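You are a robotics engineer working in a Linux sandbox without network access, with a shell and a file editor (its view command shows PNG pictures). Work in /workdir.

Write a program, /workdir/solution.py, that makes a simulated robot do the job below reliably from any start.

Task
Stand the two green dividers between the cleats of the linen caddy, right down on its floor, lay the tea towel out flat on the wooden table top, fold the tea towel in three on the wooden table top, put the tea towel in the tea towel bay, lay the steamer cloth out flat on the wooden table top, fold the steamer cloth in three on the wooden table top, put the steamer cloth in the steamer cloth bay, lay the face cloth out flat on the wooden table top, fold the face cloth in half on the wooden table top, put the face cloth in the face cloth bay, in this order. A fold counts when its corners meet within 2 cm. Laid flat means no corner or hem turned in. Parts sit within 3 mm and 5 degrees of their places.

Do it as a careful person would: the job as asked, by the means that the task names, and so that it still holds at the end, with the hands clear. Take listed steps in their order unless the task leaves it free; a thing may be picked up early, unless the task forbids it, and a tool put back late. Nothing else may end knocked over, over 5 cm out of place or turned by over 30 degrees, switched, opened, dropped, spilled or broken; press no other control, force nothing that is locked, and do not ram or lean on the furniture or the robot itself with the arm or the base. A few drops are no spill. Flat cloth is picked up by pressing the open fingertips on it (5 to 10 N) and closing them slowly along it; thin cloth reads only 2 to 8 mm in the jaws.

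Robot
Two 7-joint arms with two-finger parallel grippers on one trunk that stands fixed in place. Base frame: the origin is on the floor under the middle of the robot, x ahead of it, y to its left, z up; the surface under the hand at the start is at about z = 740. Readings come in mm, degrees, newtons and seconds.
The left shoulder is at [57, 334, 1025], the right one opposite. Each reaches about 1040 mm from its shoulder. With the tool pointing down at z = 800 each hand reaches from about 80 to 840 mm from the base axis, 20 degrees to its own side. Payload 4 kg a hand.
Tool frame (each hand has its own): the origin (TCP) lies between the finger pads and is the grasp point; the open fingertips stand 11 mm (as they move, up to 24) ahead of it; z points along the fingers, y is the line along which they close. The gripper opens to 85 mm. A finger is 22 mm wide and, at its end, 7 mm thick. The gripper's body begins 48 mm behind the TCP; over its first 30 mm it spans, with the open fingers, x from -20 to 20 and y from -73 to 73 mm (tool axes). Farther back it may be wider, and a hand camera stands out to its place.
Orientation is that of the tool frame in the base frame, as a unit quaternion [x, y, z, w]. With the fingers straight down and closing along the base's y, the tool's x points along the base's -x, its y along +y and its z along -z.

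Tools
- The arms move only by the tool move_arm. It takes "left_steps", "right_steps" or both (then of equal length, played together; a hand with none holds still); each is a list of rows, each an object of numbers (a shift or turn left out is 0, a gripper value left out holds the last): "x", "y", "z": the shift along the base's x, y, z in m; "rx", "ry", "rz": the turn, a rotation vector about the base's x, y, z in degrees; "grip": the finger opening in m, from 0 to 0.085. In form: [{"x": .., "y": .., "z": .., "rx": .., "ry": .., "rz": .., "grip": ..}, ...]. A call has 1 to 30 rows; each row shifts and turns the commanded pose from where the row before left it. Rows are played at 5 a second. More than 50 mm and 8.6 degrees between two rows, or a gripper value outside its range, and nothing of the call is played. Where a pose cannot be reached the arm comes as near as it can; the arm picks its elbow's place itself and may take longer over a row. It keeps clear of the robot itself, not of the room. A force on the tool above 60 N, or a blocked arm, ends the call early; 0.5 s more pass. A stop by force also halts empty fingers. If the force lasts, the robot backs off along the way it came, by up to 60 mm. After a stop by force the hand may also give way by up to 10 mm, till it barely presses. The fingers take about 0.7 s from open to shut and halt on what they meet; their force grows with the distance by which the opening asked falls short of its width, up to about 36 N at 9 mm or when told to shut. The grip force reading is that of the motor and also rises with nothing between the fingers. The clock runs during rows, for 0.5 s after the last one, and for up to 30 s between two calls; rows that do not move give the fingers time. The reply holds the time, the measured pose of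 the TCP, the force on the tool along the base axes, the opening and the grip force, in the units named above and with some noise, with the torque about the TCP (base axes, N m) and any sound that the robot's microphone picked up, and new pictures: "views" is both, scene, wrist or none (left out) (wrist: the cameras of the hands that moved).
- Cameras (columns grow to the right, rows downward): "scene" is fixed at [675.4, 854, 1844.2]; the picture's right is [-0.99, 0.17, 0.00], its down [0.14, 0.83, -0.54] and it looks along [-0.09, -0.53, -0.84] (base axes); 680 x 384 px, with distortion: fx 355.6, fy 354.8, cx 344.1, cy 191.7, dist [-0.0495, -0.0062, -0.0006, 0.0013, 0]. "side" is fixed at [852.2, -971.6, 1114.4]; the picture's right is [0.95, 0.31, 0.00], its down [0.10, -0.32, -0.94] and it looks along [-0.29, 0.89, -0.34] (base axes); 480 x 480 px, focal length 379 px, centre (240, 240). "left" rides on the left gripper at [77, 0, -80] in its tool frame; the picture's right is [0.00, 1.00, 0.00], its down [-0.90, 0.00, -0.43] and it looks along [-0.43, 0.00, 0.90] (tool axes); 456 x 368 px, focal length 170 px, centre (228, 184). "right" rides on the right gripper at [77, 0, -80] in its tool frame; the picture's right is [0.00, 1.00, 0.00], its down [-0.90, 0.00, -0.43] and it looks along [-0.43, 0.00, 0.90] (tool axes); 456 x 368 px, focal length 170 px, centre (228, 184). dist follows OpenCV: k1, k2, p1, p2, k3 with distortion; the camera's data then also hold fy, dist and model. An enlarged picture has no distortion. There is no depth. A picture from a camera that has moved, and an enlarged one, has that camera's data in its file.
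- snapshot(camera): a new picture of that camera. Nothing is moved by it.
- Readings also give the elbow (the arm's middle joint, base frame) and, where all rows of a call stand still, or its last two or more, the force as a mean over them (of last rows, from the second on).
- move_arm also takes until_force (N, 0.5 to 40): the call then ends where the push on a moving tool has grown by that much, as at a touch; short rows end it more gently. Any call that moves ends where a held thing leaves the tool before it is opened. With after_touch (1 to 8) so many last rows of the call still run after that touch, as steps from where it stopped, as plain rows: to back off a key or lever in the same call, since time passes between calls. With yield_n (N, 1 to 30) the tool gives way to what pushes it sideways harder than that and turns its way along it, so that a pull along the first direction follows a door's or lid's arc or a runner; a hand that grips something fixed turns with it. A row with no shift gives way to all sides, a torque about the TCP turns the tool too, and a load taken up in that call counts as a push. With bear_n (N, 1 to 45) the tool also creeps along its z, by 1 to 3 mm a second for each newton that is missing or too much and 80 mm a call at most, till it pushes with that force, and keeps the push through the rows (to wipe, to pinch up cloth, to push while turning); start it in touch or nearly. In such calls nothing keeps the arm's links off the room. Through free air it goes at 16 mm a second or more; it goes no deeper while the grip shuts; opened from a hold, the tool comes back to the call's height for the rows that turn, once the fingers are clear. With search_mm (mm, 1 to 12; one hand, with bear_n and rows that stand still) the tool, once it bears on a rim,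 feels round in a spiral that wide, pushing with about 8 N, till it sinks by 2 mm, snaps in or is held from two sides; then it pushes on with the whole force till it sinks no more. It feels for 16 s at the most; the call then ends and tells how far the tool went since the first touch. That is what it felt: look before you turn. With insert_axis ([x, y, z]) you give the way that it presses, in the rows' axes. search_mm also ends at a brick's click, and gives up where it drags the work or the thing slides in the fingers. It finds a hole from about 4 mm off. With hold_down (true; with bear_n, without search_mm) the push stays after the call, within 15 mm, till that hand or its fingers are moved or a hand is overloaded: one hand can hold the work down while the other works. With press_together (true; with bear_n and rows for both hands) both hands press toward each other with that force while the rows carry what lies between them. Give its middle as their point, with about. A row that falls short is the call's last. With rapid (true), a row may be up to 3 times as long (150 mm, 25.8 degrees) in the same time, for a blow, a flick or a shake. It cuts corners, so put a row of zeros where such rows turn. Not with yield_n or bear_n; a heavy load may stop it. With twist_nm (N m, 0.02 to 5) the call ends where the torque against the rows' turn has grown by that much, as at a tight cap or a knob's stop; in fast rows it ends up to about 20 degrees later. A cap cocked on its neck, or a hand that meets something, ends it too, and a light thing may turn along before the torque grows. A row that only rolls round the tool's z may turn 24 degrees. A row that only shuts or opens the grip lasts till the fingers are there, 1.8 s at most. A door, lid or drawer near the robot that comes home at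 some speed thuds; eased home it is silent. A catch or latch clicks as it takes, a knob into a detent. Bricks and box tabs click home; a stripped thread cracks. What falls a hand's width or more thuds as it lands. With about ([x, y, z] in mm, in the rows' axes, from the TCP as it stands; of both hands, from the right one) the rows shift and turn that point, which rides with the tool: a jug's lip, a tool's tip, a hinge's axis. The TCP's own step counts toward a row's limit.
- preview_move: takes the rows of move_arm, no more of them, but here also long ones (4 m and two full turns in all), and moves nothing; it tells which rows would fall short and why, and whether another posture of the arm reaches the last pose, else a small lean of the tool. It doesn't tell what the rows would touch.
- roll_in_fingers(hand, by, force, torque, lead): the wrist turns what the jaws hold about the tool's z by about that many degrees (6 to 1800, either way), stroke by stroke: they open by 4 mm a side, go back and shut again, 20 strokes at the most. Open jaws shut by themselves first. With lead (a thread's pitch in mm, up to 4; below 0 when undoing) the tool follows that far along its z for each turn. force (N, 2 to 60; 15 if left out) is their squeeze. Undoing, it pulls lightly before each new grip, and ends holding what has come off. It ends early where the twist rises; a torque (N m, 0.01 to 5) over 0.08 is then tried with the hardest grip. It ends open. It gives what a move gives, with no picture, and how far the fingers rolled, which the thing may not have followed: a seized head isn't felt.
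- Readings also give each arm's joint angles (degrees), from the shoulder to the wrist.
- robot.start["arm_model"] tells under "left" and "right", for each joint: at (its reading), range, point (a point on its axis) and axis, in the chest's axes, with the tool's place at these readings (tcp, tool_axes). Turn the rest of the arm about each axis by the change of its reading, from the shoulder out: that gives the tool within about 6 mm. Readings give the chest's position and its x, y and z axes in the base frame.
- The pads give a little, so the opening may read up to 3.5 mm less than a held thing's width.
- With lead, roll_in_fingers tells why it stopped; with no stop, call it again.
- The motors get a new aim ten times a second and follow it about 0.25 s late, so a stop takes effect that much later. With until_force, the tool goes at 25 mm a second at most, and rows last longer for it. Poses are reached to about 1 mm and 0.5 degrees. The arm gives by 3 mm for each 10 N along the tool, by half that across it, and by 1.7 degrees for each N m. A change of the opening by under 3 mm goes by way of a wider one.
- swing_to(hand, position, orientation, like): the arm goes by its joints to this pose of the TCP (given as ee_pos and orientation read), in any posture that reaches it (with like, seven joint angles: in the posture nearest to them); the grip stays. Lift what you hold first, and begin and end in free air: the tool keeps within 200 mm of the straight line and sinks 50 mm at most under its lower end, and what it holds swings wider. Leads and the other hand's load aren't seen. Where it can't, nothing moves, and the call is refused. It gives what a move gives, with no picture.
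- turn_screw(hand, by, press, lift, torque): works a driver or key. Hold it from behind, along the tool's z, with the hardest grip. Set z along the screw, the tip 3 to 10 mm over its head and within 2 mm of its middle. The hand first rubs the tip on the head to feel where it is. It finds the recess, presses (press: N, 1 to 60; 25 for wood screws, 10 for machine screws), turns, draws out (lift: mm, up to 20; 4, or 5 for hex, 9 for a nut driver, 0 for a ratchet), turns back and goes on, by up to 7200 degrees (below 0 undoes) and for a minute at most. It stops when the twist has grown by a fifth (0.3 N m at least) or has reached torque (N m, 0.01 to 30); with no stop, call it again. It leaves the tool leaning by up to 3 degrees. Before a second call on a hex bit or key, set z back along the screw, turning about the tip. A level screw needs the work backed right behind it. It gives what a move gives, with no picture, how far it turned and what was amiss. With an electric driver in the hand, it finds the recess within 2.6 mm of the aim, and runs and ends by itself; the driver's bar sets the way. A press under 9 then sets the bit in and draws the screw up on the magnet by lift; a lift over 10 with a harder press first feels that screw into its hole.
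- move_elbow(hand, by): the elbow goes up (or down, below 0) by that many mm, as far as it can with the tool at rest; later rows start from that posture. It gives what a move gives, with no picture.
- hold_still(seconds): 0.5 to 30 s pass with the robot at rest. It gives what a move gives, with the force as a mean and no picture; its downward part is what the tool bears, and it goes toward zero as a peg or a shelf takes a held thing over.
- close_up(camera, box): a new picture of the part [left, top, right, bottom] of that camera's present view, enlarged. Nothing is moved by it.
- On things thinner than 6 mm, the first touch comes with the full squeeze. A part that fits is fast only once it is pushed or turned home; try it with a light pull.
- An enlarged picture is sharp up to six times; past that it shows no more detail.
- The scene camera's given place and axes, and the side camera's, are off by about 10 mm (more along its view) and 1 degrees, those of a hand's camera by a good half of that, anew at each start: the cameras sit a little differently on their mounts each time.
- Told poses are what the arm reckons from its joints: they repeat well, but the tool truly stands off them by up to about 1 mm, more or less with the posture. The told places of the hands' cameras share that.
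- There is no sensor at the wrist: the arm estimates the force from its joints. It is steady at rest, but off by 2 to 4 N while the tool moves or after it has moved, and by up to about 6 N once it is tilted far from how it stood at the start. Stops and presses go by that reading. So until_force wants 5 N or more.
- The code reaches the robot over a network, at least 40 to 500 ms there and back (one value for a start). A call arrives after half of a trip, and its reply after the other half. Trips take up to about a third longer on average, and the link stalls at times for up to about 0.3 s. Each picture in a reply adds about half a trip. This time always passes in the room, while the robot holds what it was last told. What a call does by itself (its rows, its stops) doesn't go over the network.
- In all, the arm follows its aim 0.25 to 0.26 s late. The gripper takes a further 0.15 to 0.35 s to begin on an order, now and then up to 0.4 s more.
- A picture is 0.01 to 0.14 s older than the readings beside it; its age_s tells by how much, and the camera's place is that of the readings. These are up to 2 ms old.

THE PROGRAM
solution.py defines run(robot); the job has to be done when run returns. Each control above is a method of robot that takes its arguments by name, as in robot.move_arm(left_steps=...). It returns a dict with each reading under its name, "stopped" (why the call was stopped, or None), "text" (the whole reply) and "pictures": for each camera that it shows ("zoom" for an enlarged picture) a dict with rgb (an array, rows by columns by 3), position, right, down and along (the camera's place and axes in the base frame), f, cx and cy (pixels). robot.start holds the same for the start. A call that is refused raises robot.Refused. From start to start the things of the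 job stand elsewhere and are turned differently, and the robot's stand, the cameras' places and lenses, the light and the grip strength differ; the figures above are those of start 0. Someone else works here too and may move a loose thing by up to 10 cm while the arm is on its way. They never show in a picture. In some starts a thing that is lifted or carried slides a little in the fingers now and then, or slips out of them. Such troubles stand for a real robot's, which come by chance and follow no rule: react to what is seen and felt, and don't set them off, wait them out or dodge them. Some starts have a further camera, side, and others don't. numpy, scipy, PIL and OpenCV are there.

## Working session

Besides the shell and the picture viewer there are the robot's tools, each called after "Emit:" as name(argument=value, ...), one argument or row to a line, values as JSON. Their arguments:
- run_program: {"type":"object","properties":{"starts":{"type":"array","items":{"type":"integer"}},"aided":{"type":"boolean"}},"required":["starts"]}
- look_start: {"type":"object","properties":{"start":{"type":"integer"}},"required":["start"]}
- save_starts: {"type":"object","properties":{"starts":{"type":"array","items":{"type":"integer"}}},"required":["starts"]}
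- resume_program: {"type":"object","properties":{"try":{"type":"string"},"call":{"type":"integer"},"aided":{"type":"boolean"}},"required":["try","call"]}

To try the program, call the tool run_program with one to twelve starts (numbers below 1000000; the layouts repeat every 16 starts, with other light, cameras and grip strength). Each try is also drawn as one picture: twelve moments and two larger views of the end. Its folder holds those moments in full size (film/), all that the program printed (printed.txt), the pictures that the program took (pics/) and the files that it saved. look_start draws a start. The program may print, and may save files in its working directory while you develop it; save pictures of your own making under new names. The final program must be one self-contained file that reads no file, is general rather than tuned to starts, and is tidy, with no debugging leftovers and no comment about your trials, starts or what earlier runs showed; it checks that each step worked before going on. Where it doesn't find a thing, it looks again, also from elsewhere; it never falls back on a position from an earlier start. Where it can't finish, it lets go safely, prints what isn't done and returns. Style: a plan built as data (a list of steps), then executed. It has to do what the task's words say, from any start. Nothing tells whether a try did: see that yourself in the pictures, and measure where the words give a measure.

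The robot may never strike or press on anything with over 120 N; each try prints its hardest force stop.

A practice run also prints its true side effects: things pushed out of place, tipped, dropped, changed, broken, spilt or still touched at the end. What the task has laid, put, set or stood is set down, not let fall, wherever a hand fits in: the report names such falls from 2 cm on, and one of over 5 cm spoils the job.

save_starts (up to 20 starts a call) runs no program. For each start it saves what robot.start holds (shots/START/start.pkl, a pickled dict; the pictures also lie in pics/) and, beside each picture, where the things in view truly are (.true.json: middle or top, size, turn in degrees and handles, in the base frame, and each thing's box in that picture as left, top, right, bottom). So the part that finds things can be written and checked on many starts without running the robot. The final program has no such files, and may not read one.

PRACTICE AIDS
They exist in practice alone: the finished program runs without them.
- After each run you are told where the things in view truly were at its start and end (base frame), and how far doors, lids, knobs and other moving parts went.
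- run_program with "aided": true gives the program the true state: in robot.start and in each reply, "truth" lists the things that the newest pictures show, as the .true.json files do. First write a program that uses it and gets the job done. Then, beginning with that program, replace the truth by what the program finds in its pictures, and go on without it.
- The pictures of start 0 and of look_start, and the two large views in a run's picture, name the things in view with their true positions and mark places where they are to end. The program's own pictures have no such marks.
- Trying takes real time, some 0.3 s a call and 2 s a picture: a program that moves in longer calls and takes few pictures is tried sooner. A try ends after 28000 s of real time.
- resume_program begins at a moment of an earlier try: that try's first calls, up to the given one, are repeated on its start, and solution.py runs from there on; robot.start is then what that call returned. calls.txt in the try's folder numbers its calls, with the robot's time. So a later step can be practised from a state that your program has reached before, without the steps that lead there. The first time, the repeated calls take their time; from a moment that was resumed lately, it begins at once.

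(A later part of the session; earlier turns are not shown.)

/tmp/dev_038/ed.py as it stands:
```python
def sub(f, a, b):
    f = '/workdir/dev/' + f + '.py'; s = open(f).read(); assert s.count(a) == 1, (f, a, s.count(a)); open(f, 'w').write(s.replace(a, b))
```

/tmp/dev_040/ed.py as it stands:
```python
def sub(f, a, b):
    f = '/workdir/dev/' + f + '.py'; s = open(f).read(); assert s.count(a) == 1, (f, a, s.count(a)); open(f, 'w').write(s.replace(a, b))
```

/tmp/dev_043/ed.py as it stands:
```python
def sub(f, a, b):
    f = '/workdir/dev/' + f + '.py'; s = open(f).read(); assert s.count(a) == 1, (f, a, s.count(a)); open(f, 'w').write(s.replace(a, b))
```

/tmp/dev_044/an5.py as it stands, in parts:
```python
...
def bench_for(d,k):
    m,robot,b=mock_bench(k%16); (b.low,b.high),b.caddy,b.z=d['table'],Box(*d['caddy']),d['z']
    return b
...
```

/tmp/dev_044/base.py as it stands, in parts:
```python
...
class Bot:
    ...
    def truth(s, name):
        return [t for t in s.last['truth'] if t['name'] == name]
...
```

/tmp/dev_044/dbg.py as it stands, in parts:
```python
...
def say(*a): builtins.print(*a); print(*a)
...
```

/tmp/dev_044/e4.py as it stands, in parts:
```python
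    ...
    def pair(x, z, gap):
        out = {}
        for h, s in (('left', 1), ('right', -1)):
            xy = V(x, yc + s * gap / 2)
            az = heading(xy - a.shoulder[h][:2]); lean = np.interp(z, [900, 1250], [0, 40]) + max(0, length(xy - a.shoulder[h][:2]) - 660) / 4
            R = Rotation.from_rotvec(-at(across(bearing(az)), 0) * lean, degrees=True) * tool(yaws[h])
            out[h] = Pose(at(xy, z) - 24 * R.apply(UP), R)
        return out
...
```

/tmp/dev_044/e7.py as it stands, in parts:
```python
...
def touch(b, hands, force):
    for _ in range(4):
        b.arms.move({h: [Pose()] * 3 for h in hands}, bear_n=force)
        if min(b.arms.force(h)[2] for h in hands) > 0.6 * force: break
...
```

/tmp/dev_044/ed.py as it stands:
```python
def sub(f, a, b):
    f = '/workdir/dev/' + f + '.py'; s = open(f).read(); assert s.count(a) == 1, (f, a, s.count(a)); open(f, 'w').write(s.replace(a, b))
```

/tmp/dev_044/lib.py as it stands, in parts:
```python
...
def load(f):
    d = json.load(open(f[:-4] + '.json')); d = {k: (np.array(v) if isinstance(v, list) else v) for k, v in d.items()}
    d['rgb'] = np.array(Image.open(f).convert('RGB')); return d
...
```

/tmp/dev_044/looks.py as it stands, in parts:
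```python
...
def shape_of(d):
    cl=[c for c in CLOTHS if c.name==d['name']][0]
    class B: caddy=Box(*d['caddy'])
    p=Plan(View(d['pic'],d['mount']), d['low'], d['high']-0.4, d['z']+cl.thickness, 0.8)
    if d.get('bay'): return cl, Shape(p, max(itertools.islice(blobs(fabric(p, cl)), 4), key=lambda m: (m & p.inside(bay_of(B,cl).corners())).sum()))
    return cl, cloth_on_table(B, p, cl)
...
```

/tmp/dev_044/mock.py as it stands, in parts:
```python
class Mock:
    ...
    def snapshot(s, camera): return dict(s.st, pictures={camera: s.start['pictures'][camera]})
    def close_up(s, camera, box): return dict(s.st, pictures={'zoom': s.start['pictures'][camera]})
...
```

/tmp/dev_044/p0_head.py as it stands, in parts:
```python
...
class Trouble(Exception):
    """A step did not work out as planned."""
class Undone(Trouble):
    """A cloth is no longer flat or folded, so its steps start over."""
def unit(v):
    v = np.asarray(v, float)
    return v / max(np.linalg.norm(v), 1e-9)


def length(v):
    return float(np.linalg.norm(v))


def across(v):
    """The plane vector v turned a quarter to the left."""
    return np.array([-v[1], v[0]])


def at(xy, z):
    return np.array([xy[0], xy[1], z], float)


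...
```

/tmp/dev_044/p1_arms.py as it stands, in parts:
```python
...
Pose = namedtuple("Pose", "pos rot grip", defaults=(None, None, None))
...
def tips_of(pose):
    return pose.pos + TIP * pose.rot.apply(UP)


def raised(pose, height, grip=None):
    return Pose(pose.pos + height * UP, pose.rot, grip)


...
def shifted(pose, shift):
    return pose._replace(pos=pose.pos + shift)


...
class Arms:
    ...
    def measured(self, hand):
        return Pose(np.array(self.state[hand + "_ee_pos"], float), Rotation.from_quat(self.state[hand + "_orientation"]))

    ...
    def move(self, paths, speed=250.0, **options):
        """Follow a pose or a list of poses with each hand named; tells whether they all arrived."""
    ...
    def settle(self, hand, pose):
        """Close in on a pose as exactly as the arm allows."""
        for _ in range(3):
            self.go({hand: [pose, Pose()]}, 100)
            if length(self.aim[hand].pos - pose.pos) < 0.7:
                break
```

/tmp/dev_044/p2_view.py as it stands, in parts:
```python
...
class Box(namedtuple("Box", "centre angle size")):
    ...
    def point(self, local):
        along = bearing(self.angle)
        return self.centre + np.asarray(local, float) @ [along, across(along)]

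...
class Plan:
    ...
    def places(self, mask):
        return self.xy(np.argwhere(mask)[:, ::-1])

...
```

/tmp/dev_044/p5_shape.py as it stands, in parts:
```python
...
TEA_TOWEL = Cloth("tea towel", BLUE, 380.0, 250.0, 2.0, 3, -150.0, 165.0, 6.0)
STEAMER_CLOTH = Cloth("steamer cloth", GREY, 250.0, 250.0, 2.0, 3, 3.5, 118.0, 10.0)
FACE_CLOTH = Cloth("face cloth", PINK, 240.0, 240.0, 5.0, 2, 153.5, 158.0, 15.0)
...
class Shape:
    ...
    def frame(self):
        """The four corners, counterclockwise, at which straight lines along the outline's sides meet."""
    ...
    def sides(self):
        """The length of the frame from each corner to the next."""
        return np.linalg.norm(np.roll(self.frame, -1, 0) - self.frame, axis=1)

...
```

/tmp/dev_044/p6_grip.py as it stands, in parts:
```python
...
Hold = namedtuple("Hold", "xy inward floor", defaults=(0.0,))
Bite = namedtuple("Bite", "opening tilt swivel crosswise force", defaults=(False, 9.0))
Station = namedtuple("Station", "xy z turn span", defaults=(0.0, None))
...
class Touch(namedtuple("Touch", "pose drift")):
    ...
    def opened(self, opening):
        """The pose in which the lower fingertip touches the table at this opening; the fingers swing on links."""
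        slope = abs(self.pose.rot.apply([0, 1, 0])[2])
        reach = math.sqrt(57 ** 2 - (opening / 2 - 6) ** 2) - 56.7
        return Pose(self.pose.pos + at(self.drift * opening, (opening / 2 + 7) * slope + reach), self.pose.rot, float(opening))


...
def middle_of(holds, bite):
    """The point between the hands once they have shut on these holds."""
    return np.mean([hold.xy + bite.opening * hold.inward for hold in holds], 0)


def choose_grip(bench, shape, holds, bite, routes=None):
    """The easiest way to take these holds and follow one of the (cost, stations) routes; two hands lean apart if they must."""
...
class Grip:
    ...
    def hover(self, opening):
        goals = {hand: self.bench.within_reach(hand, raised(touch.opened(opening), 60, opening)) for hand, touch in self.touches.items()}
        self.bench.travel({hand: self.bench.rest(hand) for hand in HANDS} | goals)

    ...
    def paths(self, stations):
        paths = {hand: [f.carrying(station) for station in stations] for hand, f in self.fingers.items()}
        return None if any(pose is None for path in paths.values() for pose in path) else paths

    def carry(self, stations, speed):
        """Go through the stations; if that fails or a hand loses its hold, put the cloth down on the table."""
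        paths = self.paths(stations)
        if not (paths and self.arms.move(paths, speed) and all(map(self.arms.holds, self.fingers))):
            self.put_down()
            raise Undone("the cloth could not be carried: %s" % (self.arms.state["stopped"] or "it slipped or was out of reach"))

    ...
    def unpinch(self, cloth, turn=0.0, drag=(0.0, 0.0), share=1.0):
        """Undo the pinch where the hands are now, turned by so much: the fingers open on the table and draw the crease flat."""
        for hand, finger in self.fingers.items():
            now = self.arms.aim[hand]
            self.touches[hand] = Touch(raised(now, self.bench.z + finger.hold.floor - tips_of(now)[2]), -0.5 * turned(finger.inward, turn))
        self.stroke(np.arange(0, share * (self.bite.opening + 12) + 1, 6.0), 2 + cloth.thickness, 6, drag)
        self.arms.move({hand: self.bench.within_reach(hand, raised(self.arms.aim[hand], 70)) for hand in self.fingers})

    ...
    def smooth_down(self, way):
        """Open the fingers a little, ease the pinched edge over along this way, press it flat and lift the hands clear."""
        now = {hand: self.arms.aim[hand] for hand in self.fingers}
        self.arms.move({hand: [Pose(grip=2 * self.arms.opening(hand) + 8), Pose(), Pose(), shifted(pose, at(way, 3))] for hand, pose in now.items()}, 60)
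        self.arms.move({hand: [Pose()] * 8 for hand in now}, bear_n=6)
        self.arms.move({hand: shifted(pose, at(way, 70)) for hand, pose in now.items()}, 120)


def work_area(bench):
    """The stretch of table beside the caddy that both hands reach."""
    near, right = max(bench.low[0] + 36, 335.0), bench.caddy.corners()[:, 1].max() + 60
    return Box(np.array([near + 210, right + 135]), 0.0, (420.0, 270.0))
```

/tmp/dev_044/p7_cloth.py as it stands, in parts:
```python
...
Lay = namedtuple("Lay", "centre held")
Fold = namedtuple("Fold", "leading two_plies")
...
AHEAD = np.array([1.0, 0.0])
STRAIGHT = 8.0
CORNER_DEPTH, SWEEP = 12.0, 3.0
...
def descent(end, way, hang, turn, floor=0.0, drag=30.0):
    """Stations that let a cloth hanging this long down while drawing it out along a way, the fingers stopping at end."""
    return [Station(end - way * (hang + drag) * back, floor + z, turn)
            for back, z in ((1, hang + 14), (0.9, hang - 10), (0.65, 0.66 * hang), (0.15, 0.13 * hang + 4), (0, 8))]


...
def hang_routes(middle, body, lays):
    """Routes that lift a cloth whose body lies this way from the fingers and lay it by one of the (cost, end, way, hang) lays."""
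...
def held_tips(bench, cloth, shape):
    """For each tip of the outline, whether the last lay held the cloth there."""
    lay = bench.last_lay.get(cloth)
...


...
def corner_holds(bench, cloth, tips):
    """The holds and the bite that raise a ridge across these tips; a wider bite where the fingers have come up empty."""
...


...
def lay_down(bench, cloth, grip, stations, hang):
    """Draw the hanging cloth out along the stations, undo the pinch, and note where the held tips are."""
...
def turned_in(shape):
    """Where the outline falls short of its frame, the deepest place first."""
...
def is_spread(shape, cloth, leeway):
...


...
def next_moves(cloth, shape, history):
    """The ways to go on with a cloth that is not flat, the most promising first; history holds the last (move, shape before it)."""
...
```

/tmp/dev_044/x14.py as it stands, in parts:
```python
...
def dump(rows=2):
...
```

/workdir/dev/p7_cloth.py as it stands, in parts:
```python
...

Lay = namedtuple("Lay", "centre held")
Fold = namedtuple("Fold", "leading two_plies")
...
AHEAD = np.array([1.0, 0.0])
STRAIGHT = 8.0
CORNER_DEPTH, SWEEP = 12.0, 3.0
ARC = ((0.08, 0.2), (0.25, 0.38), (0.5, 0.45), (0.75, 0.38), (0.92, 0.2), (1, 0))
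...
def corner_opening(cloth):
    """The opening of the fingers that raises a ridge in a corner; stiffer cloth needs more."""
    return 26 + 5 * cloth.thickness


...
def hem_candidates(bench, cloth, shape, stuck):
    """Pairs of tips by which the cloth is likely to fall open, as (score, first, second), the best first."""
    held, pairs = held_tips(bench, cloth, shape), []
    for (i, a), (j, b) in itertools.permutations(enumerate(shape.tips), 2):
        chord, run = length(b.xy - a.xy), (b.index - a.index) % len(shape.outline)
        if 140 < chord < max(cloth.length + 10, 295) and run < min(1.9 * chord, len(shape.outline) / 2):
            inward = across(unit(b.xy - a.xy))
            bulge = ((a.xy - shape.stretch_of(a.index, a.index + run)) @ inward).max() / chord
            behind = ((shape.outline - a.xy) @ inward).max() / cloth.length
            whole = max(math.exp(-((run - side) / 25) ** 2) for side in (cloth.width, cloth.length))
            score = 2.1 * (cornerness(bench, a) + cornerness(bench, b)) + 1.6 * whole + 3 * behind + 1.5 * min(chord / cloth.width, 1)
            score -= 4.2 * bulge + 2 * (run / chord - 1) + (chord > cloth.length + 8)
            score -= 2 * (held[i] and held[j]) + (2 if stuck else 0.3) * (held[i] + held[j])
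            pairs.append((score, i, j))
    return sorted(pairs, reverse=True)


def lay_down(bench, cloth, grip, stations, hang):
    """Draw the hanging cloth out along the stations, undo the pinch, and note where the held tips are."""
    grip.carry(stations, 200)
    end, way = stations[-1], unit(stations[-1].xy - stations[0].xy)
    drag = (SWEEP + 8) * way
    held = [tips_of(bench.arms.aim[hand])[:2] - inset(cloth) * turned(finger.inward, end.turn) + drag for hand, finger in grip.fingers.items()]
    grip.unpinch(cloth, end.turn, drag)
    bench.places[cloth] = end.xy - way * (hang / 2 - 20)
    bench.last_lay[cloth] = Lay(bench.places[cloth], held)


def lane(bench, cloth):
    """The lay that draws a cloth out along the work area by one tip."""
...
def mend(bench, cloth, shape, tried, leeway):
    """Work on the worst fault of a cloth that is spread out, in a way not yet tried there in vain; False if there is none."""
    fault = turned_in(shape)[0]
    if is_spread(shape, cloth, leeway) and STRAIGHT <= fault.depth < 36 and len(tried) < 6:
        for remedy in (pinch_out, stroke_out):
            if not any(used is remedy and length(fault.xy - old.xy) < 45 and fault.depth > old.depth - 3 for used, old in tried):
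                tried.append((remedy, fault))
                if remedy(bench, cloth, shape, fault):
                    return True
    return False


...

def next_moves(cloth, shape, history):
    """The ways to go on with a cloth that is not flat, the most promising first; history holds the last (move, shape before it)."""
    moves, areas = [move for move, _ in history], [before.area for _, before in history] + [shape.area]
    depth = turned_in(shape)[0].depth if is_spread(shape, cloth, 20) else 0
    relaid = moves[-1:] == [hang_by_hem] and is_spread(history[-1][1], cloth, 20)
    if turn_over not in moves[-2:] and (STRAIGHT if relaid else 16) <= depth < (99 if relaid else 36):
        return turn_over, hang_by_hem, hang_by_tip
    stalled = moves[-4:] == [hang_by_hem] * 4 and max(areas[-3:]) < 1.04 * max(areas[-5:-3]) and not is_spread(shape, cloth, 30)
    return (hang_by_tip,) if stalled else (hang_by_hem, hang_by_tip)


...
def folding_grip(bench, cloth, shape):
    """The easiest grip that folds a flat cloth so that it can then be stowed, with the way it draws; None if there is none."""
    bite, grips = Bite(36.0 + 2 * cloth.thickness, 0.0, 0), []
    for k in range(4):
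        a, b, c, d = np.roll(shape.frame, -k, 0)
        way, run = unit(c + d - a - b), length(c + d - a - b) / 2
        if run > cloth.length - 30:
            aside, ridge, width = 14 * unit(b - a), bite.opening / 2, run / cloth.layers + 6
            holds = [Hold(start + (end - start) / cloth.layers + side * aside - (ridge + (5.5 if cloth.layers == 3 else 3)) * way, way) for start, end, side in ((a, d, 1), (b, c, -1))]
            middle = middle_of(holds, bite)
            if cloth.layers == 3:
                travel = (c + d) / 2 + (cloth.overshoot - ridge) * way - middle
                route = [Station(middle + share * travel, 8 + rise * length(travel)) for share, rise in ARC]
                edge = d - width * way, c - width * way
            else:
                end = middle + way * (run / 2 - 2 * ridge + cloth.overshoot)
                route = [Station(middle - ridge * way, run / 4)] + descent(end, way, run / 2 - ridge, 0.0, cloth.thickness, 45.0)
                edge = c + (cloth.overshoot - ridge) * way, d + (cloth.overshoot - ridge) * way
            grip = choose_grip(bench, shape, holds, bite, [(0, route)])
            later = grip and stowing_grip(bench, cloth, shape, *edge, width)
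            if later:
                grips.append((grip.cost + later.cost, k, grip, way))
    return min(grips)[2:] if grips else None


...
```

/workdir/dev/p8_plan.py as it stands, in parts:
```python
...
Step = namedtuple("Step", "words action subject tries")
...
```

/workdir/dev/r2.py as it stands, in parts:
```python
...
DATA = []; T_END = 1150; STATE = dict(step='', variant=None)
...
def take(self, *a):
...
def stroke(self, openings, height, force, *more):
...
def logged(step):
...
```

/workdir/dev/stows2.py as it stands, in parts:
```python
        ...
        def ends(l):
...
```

```bash
cd /workdir; cp -r dev /tmp/dev_045pre; cat > /tmp/e.py <<'E'
exec(open('/workdir/dev/ed.py').read())
sub('p7_cloth','Lay = namedtuple("Lay", "centre held")','Lay = namedtuple("Lay", "centre held wide", defaults=(False,))')
sub('p7_cloth','CORNER_DEPTH, SWEEP = 12.0, 3.0','CORNER_DEPTH, SWEEP = 13.0, 3.0')
sub('p7_cloth','return 26 + 5 * cloth.thickness','return 29 + 4 * cloth.thickness')
sub('p7_cloth','''    held, pairs = held_tips(bench, cloth, shape), []
''','''    held, pairs = held_tips(bench, cloth, shape), []
    wide = any(held) and bench.last_lay[cloth].wide
''')
sub('p7_cloth','''            score -= 2 * (held[i] and held[j]) + (2 if stuck else 0.3) * (held[i] + held[j])
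''','''            score -= 2 * (held[i] and held[j]) + (2 if stuck else 0.3) * (held[i] + held[j])
            score += (4.5 if stuck else 2.8) * (wide and held[i] != held[j])
''')
sub('p7_cloth','''    bench.last_lay[cloth] = Lay(bench.places[cloth], held)


def lane''','''    bench.last_lay[cloth] = Lay(bench.places[cloth], held, (end.span or 0) > cloth.width + 40)


def lane''')
sub('p7_cloth','''def next_moves(cloth, shape, history):
    """The ways to go on with a cloth that is not flat, the most promising first; history holds the last (move, shape before it)."""
    moves, areas = [move for move, _ in history], [before.area for _, before in history] + [shape.area]
    depth = turned_in(shape)[0].depth if is_spread(shape, cloth, 20) else 0
    relaid = moves[-1:] == [hang_by_hem] and is_spread(history[-1][1], cloth, 20)
    if turn_over not in moves[-2:] and (STRAIGHT if relaid else 16) <= depth < (99 if relaid else 36):
''','''def next_moves(cloth, shape, history):
    """The ways to go on with a cloth that is not flat, the most promising first; history holds the last (move, shape before it)."""
    moves, areas = [move for move, _ in history], [before.area for _, before in history] + [shape.area]
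    depth = turned_in(shape)[0].depth if is_spread(shape, cloth, 20) else 0
    relaid = moves[-1:] == [hang_by_hem] and is_spread(history[-1][1], cloth, 20)
    if turn_over not in moves[-2:] and STRAIGHT <= depth < (99 if relaid else 36):
''')
sub('p7_cloth','''            if not any(used is remedy and length(fault.xy - old.xy) < 45 and fault.depth > old.depth - 3 for used, old in tried):
''','''            here = [(used, old.depth) for used, old in tried if length(fault.xy - old.xy) < 45]
            if remedy not in [used for used, _ in here] or fault.depth < min(depth for _, depth in here) - 3:
''')
sub('p7_cloth','ridge + (5.5 if cloth.layers == 3 else 3)','ridge + CREASE_SHIFT')
sub('p7_cloth','STRAIGHT = 8.0\n','STRAIGHT, CREASE_SHIFT = 8.0, 3.0\n')
E
python3 /tmp/e.py; cat > dev/lab.py <<'E'
import random
T_END = 900
_rng = random.Random(K)
_C = [TEA_TOWEL, STEAMER_CLOTH, TEA_TOWEL, FACE_CLOTH, STEAMER_CLOTH, TEA_TOWEL][K % 6]
if K % 12 == 5: _C = FACE_CLOTH
CLOTHS = (_C,) + tuple(c for c in CLOTHS if c is not _C)
LAB = []; CNT = dict(n=0)
def corners_now(b, cloth):
    return np.array(b.robot.truth[cloth.name][0]['own_corners'])
def shots(b, hands):
    return [cv2.resize(b.robot.close_up(camera=h, box=[158, 170, 298, 283])['pictures']['zoom']['rgb'], (210, 170), interpolation=cv2.INTER_AREA) for h in hands]
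_fold = fold
def fold(bench, cloth):
    globals()['CREASE_SHIFT'] = _rng.choice([1.5, 5.5]); CNT['n'] = 0
    _fold(bench, cloth)
VAR = dict(A=(48, 8, 8), B=(35, 9, 7), D=(48, 8, 8), E=(64, 6, 8), H=(46, 4, 8))
def still_good(c, cloth):
    s = sorted(length((c[k] - c[k - 1])[:2]) for k in range(4))
    return s[2] > 232 and all(-32 < d - cloth.length / 3 < 22 for d in s[:2])
def stow(b, cloth):
    arms = b.arms; shape = find_cloth(b, cloth); c0 = corners_now(b, cloth)
    if not still_good(c0, cloth) or CNT['n'] >= 5: raise Undone('lab: refold')
    name = _rng.choice(list(VAR)); opening, tilt, out = VAR[name]; rel = _rng.choice([1, 2])
    e = np.argmax((shape.frame + np.roll(shape.frame, -1, 0)) @ b.folds[cloth].leading); a, c = np.roll(shape.frame, -e, 0)[:2]; along = unit(c - a); way = -across(along)
    def grip_for(opening, tilt, out):
        holds = [Hold(corner + side * 25 * along + out * way, -way) for corner, side in ((a, 1), (c, -1))]; bite = Bite(float(opening), tilt, 0, force=7.)
        middle = middle_of(holds, bite); hang = shape.sides.min() - (opening - out - 8)
        route = [Station(middle - way * hang * 0.15, 0.6 * hang + 5), Station(middle - way * 0.45 * hang, hang + 70)] + descent(middle + way * np.clip((520 - shape.centre[0]) * way[0], -20, 20), way, hang, 0.0, 4.0, 20.0)
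        return choose_grip(b, shape, holds, bite, [(0, route)])
    grip = grip_for(opening, tilt, out)
    if not grip: raise Undone('lab: no grip')
    b.doubted = shape.centre; hands = sorted(grip.fingers); row = dict(K=K, look=len(DATA) - 1, cloth=cloth.name, var=name, rel=rel, n=CNT['n'], shift=CREASE_SHIFT, c0=c0, way=way, frame=shape.frame, o=[], pics=[]); CNT['n'] += 1
    read = lambda: row['o'].append([arms.opening(h) for h in hands])
    if name == 'D':
        pre = grip_for(30, 9, 6)
        pre.hover(30.); pre.stroke([30, 25, 20, 15, 10, 7], 5, 7.)
        arms.move({h: raised(t.opened(48), 14, 48.) for h, t in grip.touches.items()}, 80)
    else: grip.hover(grip.bite.opening)
    grip.stroke([*np.arange(grip.bite.opening, 3.9, -5.0), 0.0, 0.0], 2 + 1.5 * cloth.thickness, 7.); read(); row['pics'] += shots(b, hands)
    row['f'] = [arms.state[h + '_finger_force'] for h in hands]
    arms.move({h: raised(arms.aim[h], 12) for h in hands}, 60); read()
    arms.move(grip.paths(grip.route[:2]), 150); arms.state.update(b.robot.hold_still(seconds=1.5)); read(); row['pics'] += shots(b, hands)
    row['c1'] = corners_now(b, cloth); row['tips'] = [tips_of(arms.measured(h)) for h in hands]
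    arms.move(grip.paths(grip.route[2:]), 80); read()
    if rel == 1: grip.smooth_down(16 * way)
    else:
        now = {h: arms.aim[h] for h in hands}; far = 0.6 * (opening - out)
        arms.move({h: [Pose(grip=2 * arms.opening(h) + 8), Pose(), Pose(), shifted(p, at(0.3 * far * way, 9)), shifted(p, at(far * way, 9)), shifted(p, at(far * way, 2))] for h, p in now.items()}, 60)
        arms.move({h: [Pose()] * 8 for h in now}, bear_n=6); arms.move({h: shifted(p, at(far * way, 70)) for h, p in now.items()}, 120)
    b.robot.snapshot(camera='left'); row['c2'] = corners_now(b, cloth)
    LAB.append(row); pickle.dump(LAB, open('lab.pkl', 'wb'))
    raise Trouble('lab: again')
PEEL = dict(P1=(-8, 70, 2.5, 7), P2=(13, 50, 0, 4.5), P3=(22, 36, 0, 9), P4=None, P5=(-8, 54, 2.5, 7), P6=(45, 50, 0, 6))
def triangle(b, cloth):
    shape = find_cloth(b, cloth); best = None
    for k in (0, 1):
        tips = [min(shape.tips, key=lambda t: length(t.xy - shape.frame[j])) for j in (k, k + 2)]
        holds, bite = corner_holds(b, cloth, tips); side = across(unit(holds[1].xy - holds[0].xy))
        for s in (1, -1):
            g = choose_grip(b, shape, holds, bite, hang_routes(middle_of(holds, bite), s * side, [(0, work_area(b).point((-120, 20)), -AHEAD, 165)]))
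            if g and (best is None or g.cost < best.cost): best = g
    if not best: raise Undone('lab: no diagonal')
    best.take(cloth, shape, 15); best.carry(best.route[:4], 250); lay_down(b, cloth, best, best.route[4:], 165); CNT['n'] = 0
def peel(b, cloth):
    arms = b.arms; shape = find_cloth(b, cloth); c0 = corners_now(b, cloth)
    k = int(length((c0[0] - c0[2])[:2]) > length((c0[1] - c0[3])[:2])); pair = c0[[k, k + 2]]; ends = c0[[1 - k, 3 - k]]
    if length((pair[0] - pair[1])[:2]) > 65 or length((ends[0] - ends[1])[:2]) < 290 or CNT['n'] >= 9: raise Undone('lab: new triangle')
    way = unit((pair.mean(0) - ends.mean(0))[:2]); tip = max(shape.tips, key=lambda t: t.xy @ way); tip = tip._replace(inward=-way)
    name = _rng.choice(list(PEEL)); b.doubted = shape.centre
    row = dict(K=K, look=len(DATA) - 1, cloth=cloth.name, var=name, n=CNT['n'], c0=c0, k=k, tip=tip.xy, way=way, o=[], pics=[]); CNT['n'] += 1
    depth, opening, tilt, force = PEEL[name] or (-20, 4, 0, 9)
    grip = choose_grip(b, shape, [Hold(tip.xy - depth * way, -way)], Bite(float(opening), tilt, 12, force=force))
    if not grip: raise Undone('lab: no grip')
    (hand, touch), = grip.touches.items()
    if name == 'P4':
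        grip.hover(0.); p = raised(touch.opened(0), 7); arms.move({hand: p}, 120); arms.settle(hand, p); arms.move({hand: shifted(p, at(-110 * way, 0))}, 70); row['pics'] += shots(b, [hand])
        arms.move({hand: raised(arms.aim[hand], 70)}); b.robot.snapshot(camera=hand); row['c1'] = corners_now(b, cloth)
    else:
        grip.hover(grip.bite.opening); grip.stroke([*np.arange(grip.bite.opening, 3.9, -5.0), 0.0, 0.0], 14, force); row['o'].append(arms.opening(hand)); row['pics'] += shots(b, [hand])
        low = arms.aim[hand]; arms.move({hand: [raised(low, 12), shifted(low, at(-25 * way, 75))]}, 100); arms.state.update(b.robot.hold_still(seconds=1)); row['o'].append(arms.opening(hand))
        row['pics'] += shots(b, [hand]); row['c1'] = corners_now(b, cloth)
        arms.move({hand: raised(low, 8)}, 100)
        if depth < 0: grip.smooth_down(40 * way)
        else: grip.unpinch(cloth)
    LAB.append(row); pickle.dump(LAB, open('lab.pkl', 'wb'))
    raise Trouble('lab: again')
if _C is FACE_CLOTH:
    triangle.__name__ = 'fold'; peel.__name__ = 'stow'; fold, stow = triangle, peel
PLAN = PLAN[:3] + [logged(Step(f.__name__, f, (_C,), 99)) for f in (lay_flat, fold, stow)]
E
./mk.sh r2 lab; cat > /tmp/smoke2.py <<'E'
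exec(open('/workdir/dev/an5.py').read().split("if __name__=='__main__':\n  for f")[0])
os.makedirs('/tmp/sm',exist_ok=True); os.chdir('/tmp/sm')
K=0; DATA=[]; logged=lambda s:s
Mock.hold_still=lambda s,seconds: dict(s.st)
src=open('/workdir/dev/lab.py').read(); exec(src.split("if _C is FACE")[0])
has_moved=lambda *a: False
for k,i,fn in ((82,8,stow),(82,8,stow),(82,8,stow),(83,15,stow),(83,15,stow),(83,15,stow),(81,9,stow),(80,23,triangle),(89,4,triangle),(80,10,peel),(80,10,peel),(80,10,peel),(80,8,peel),(80,8,peel)):
    d=pickle.load(open('/workdir/runs/044_start%d/looks.pkl'%k,'rb'))[i]; cl,s=shape_of(d); b=bench_for(d,k); b.history={cl:[]}; m=b.robot._r; m.mingap=m.minslack=1e9
    find_cloth=lambda *a: s; corners_now=lambda *a: np.array(d['truth']['own_corners']); CNT['n']=0
    if fn is stow: b.folds[cl]=Fold(-d['acts'][0][0][0][2],2)
    try: fn(b,cl); r='ok'
    except Trouble as e: r=e
    say(fn.__name__,LAB and LAB[-1]['var'],r,round(m.mingap),round(m.minslack),round(m.st['clock']))
E
python3 /tmp/smoke2.py
```

```text
1882 solution.py
stow E lab: again 23 5 21
stow A lab: again 23 4 21
stow H lab: again 23 4 21
stow E lab: again 28 7 23
stow E lab: again 28 7 23
stow H lab: again 28 1 22
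stow H lab: again 23 34 22
triangle H ok 82 3 24
triangle H ok 69 9 24
peel P3 lab: again 112 39 18
peel P2 lab: again 112 39 19
peel P1 lab: again 107 38 19
peel P5 lab: again 70 31 18
peel P3 lab: again 85 32 18
```

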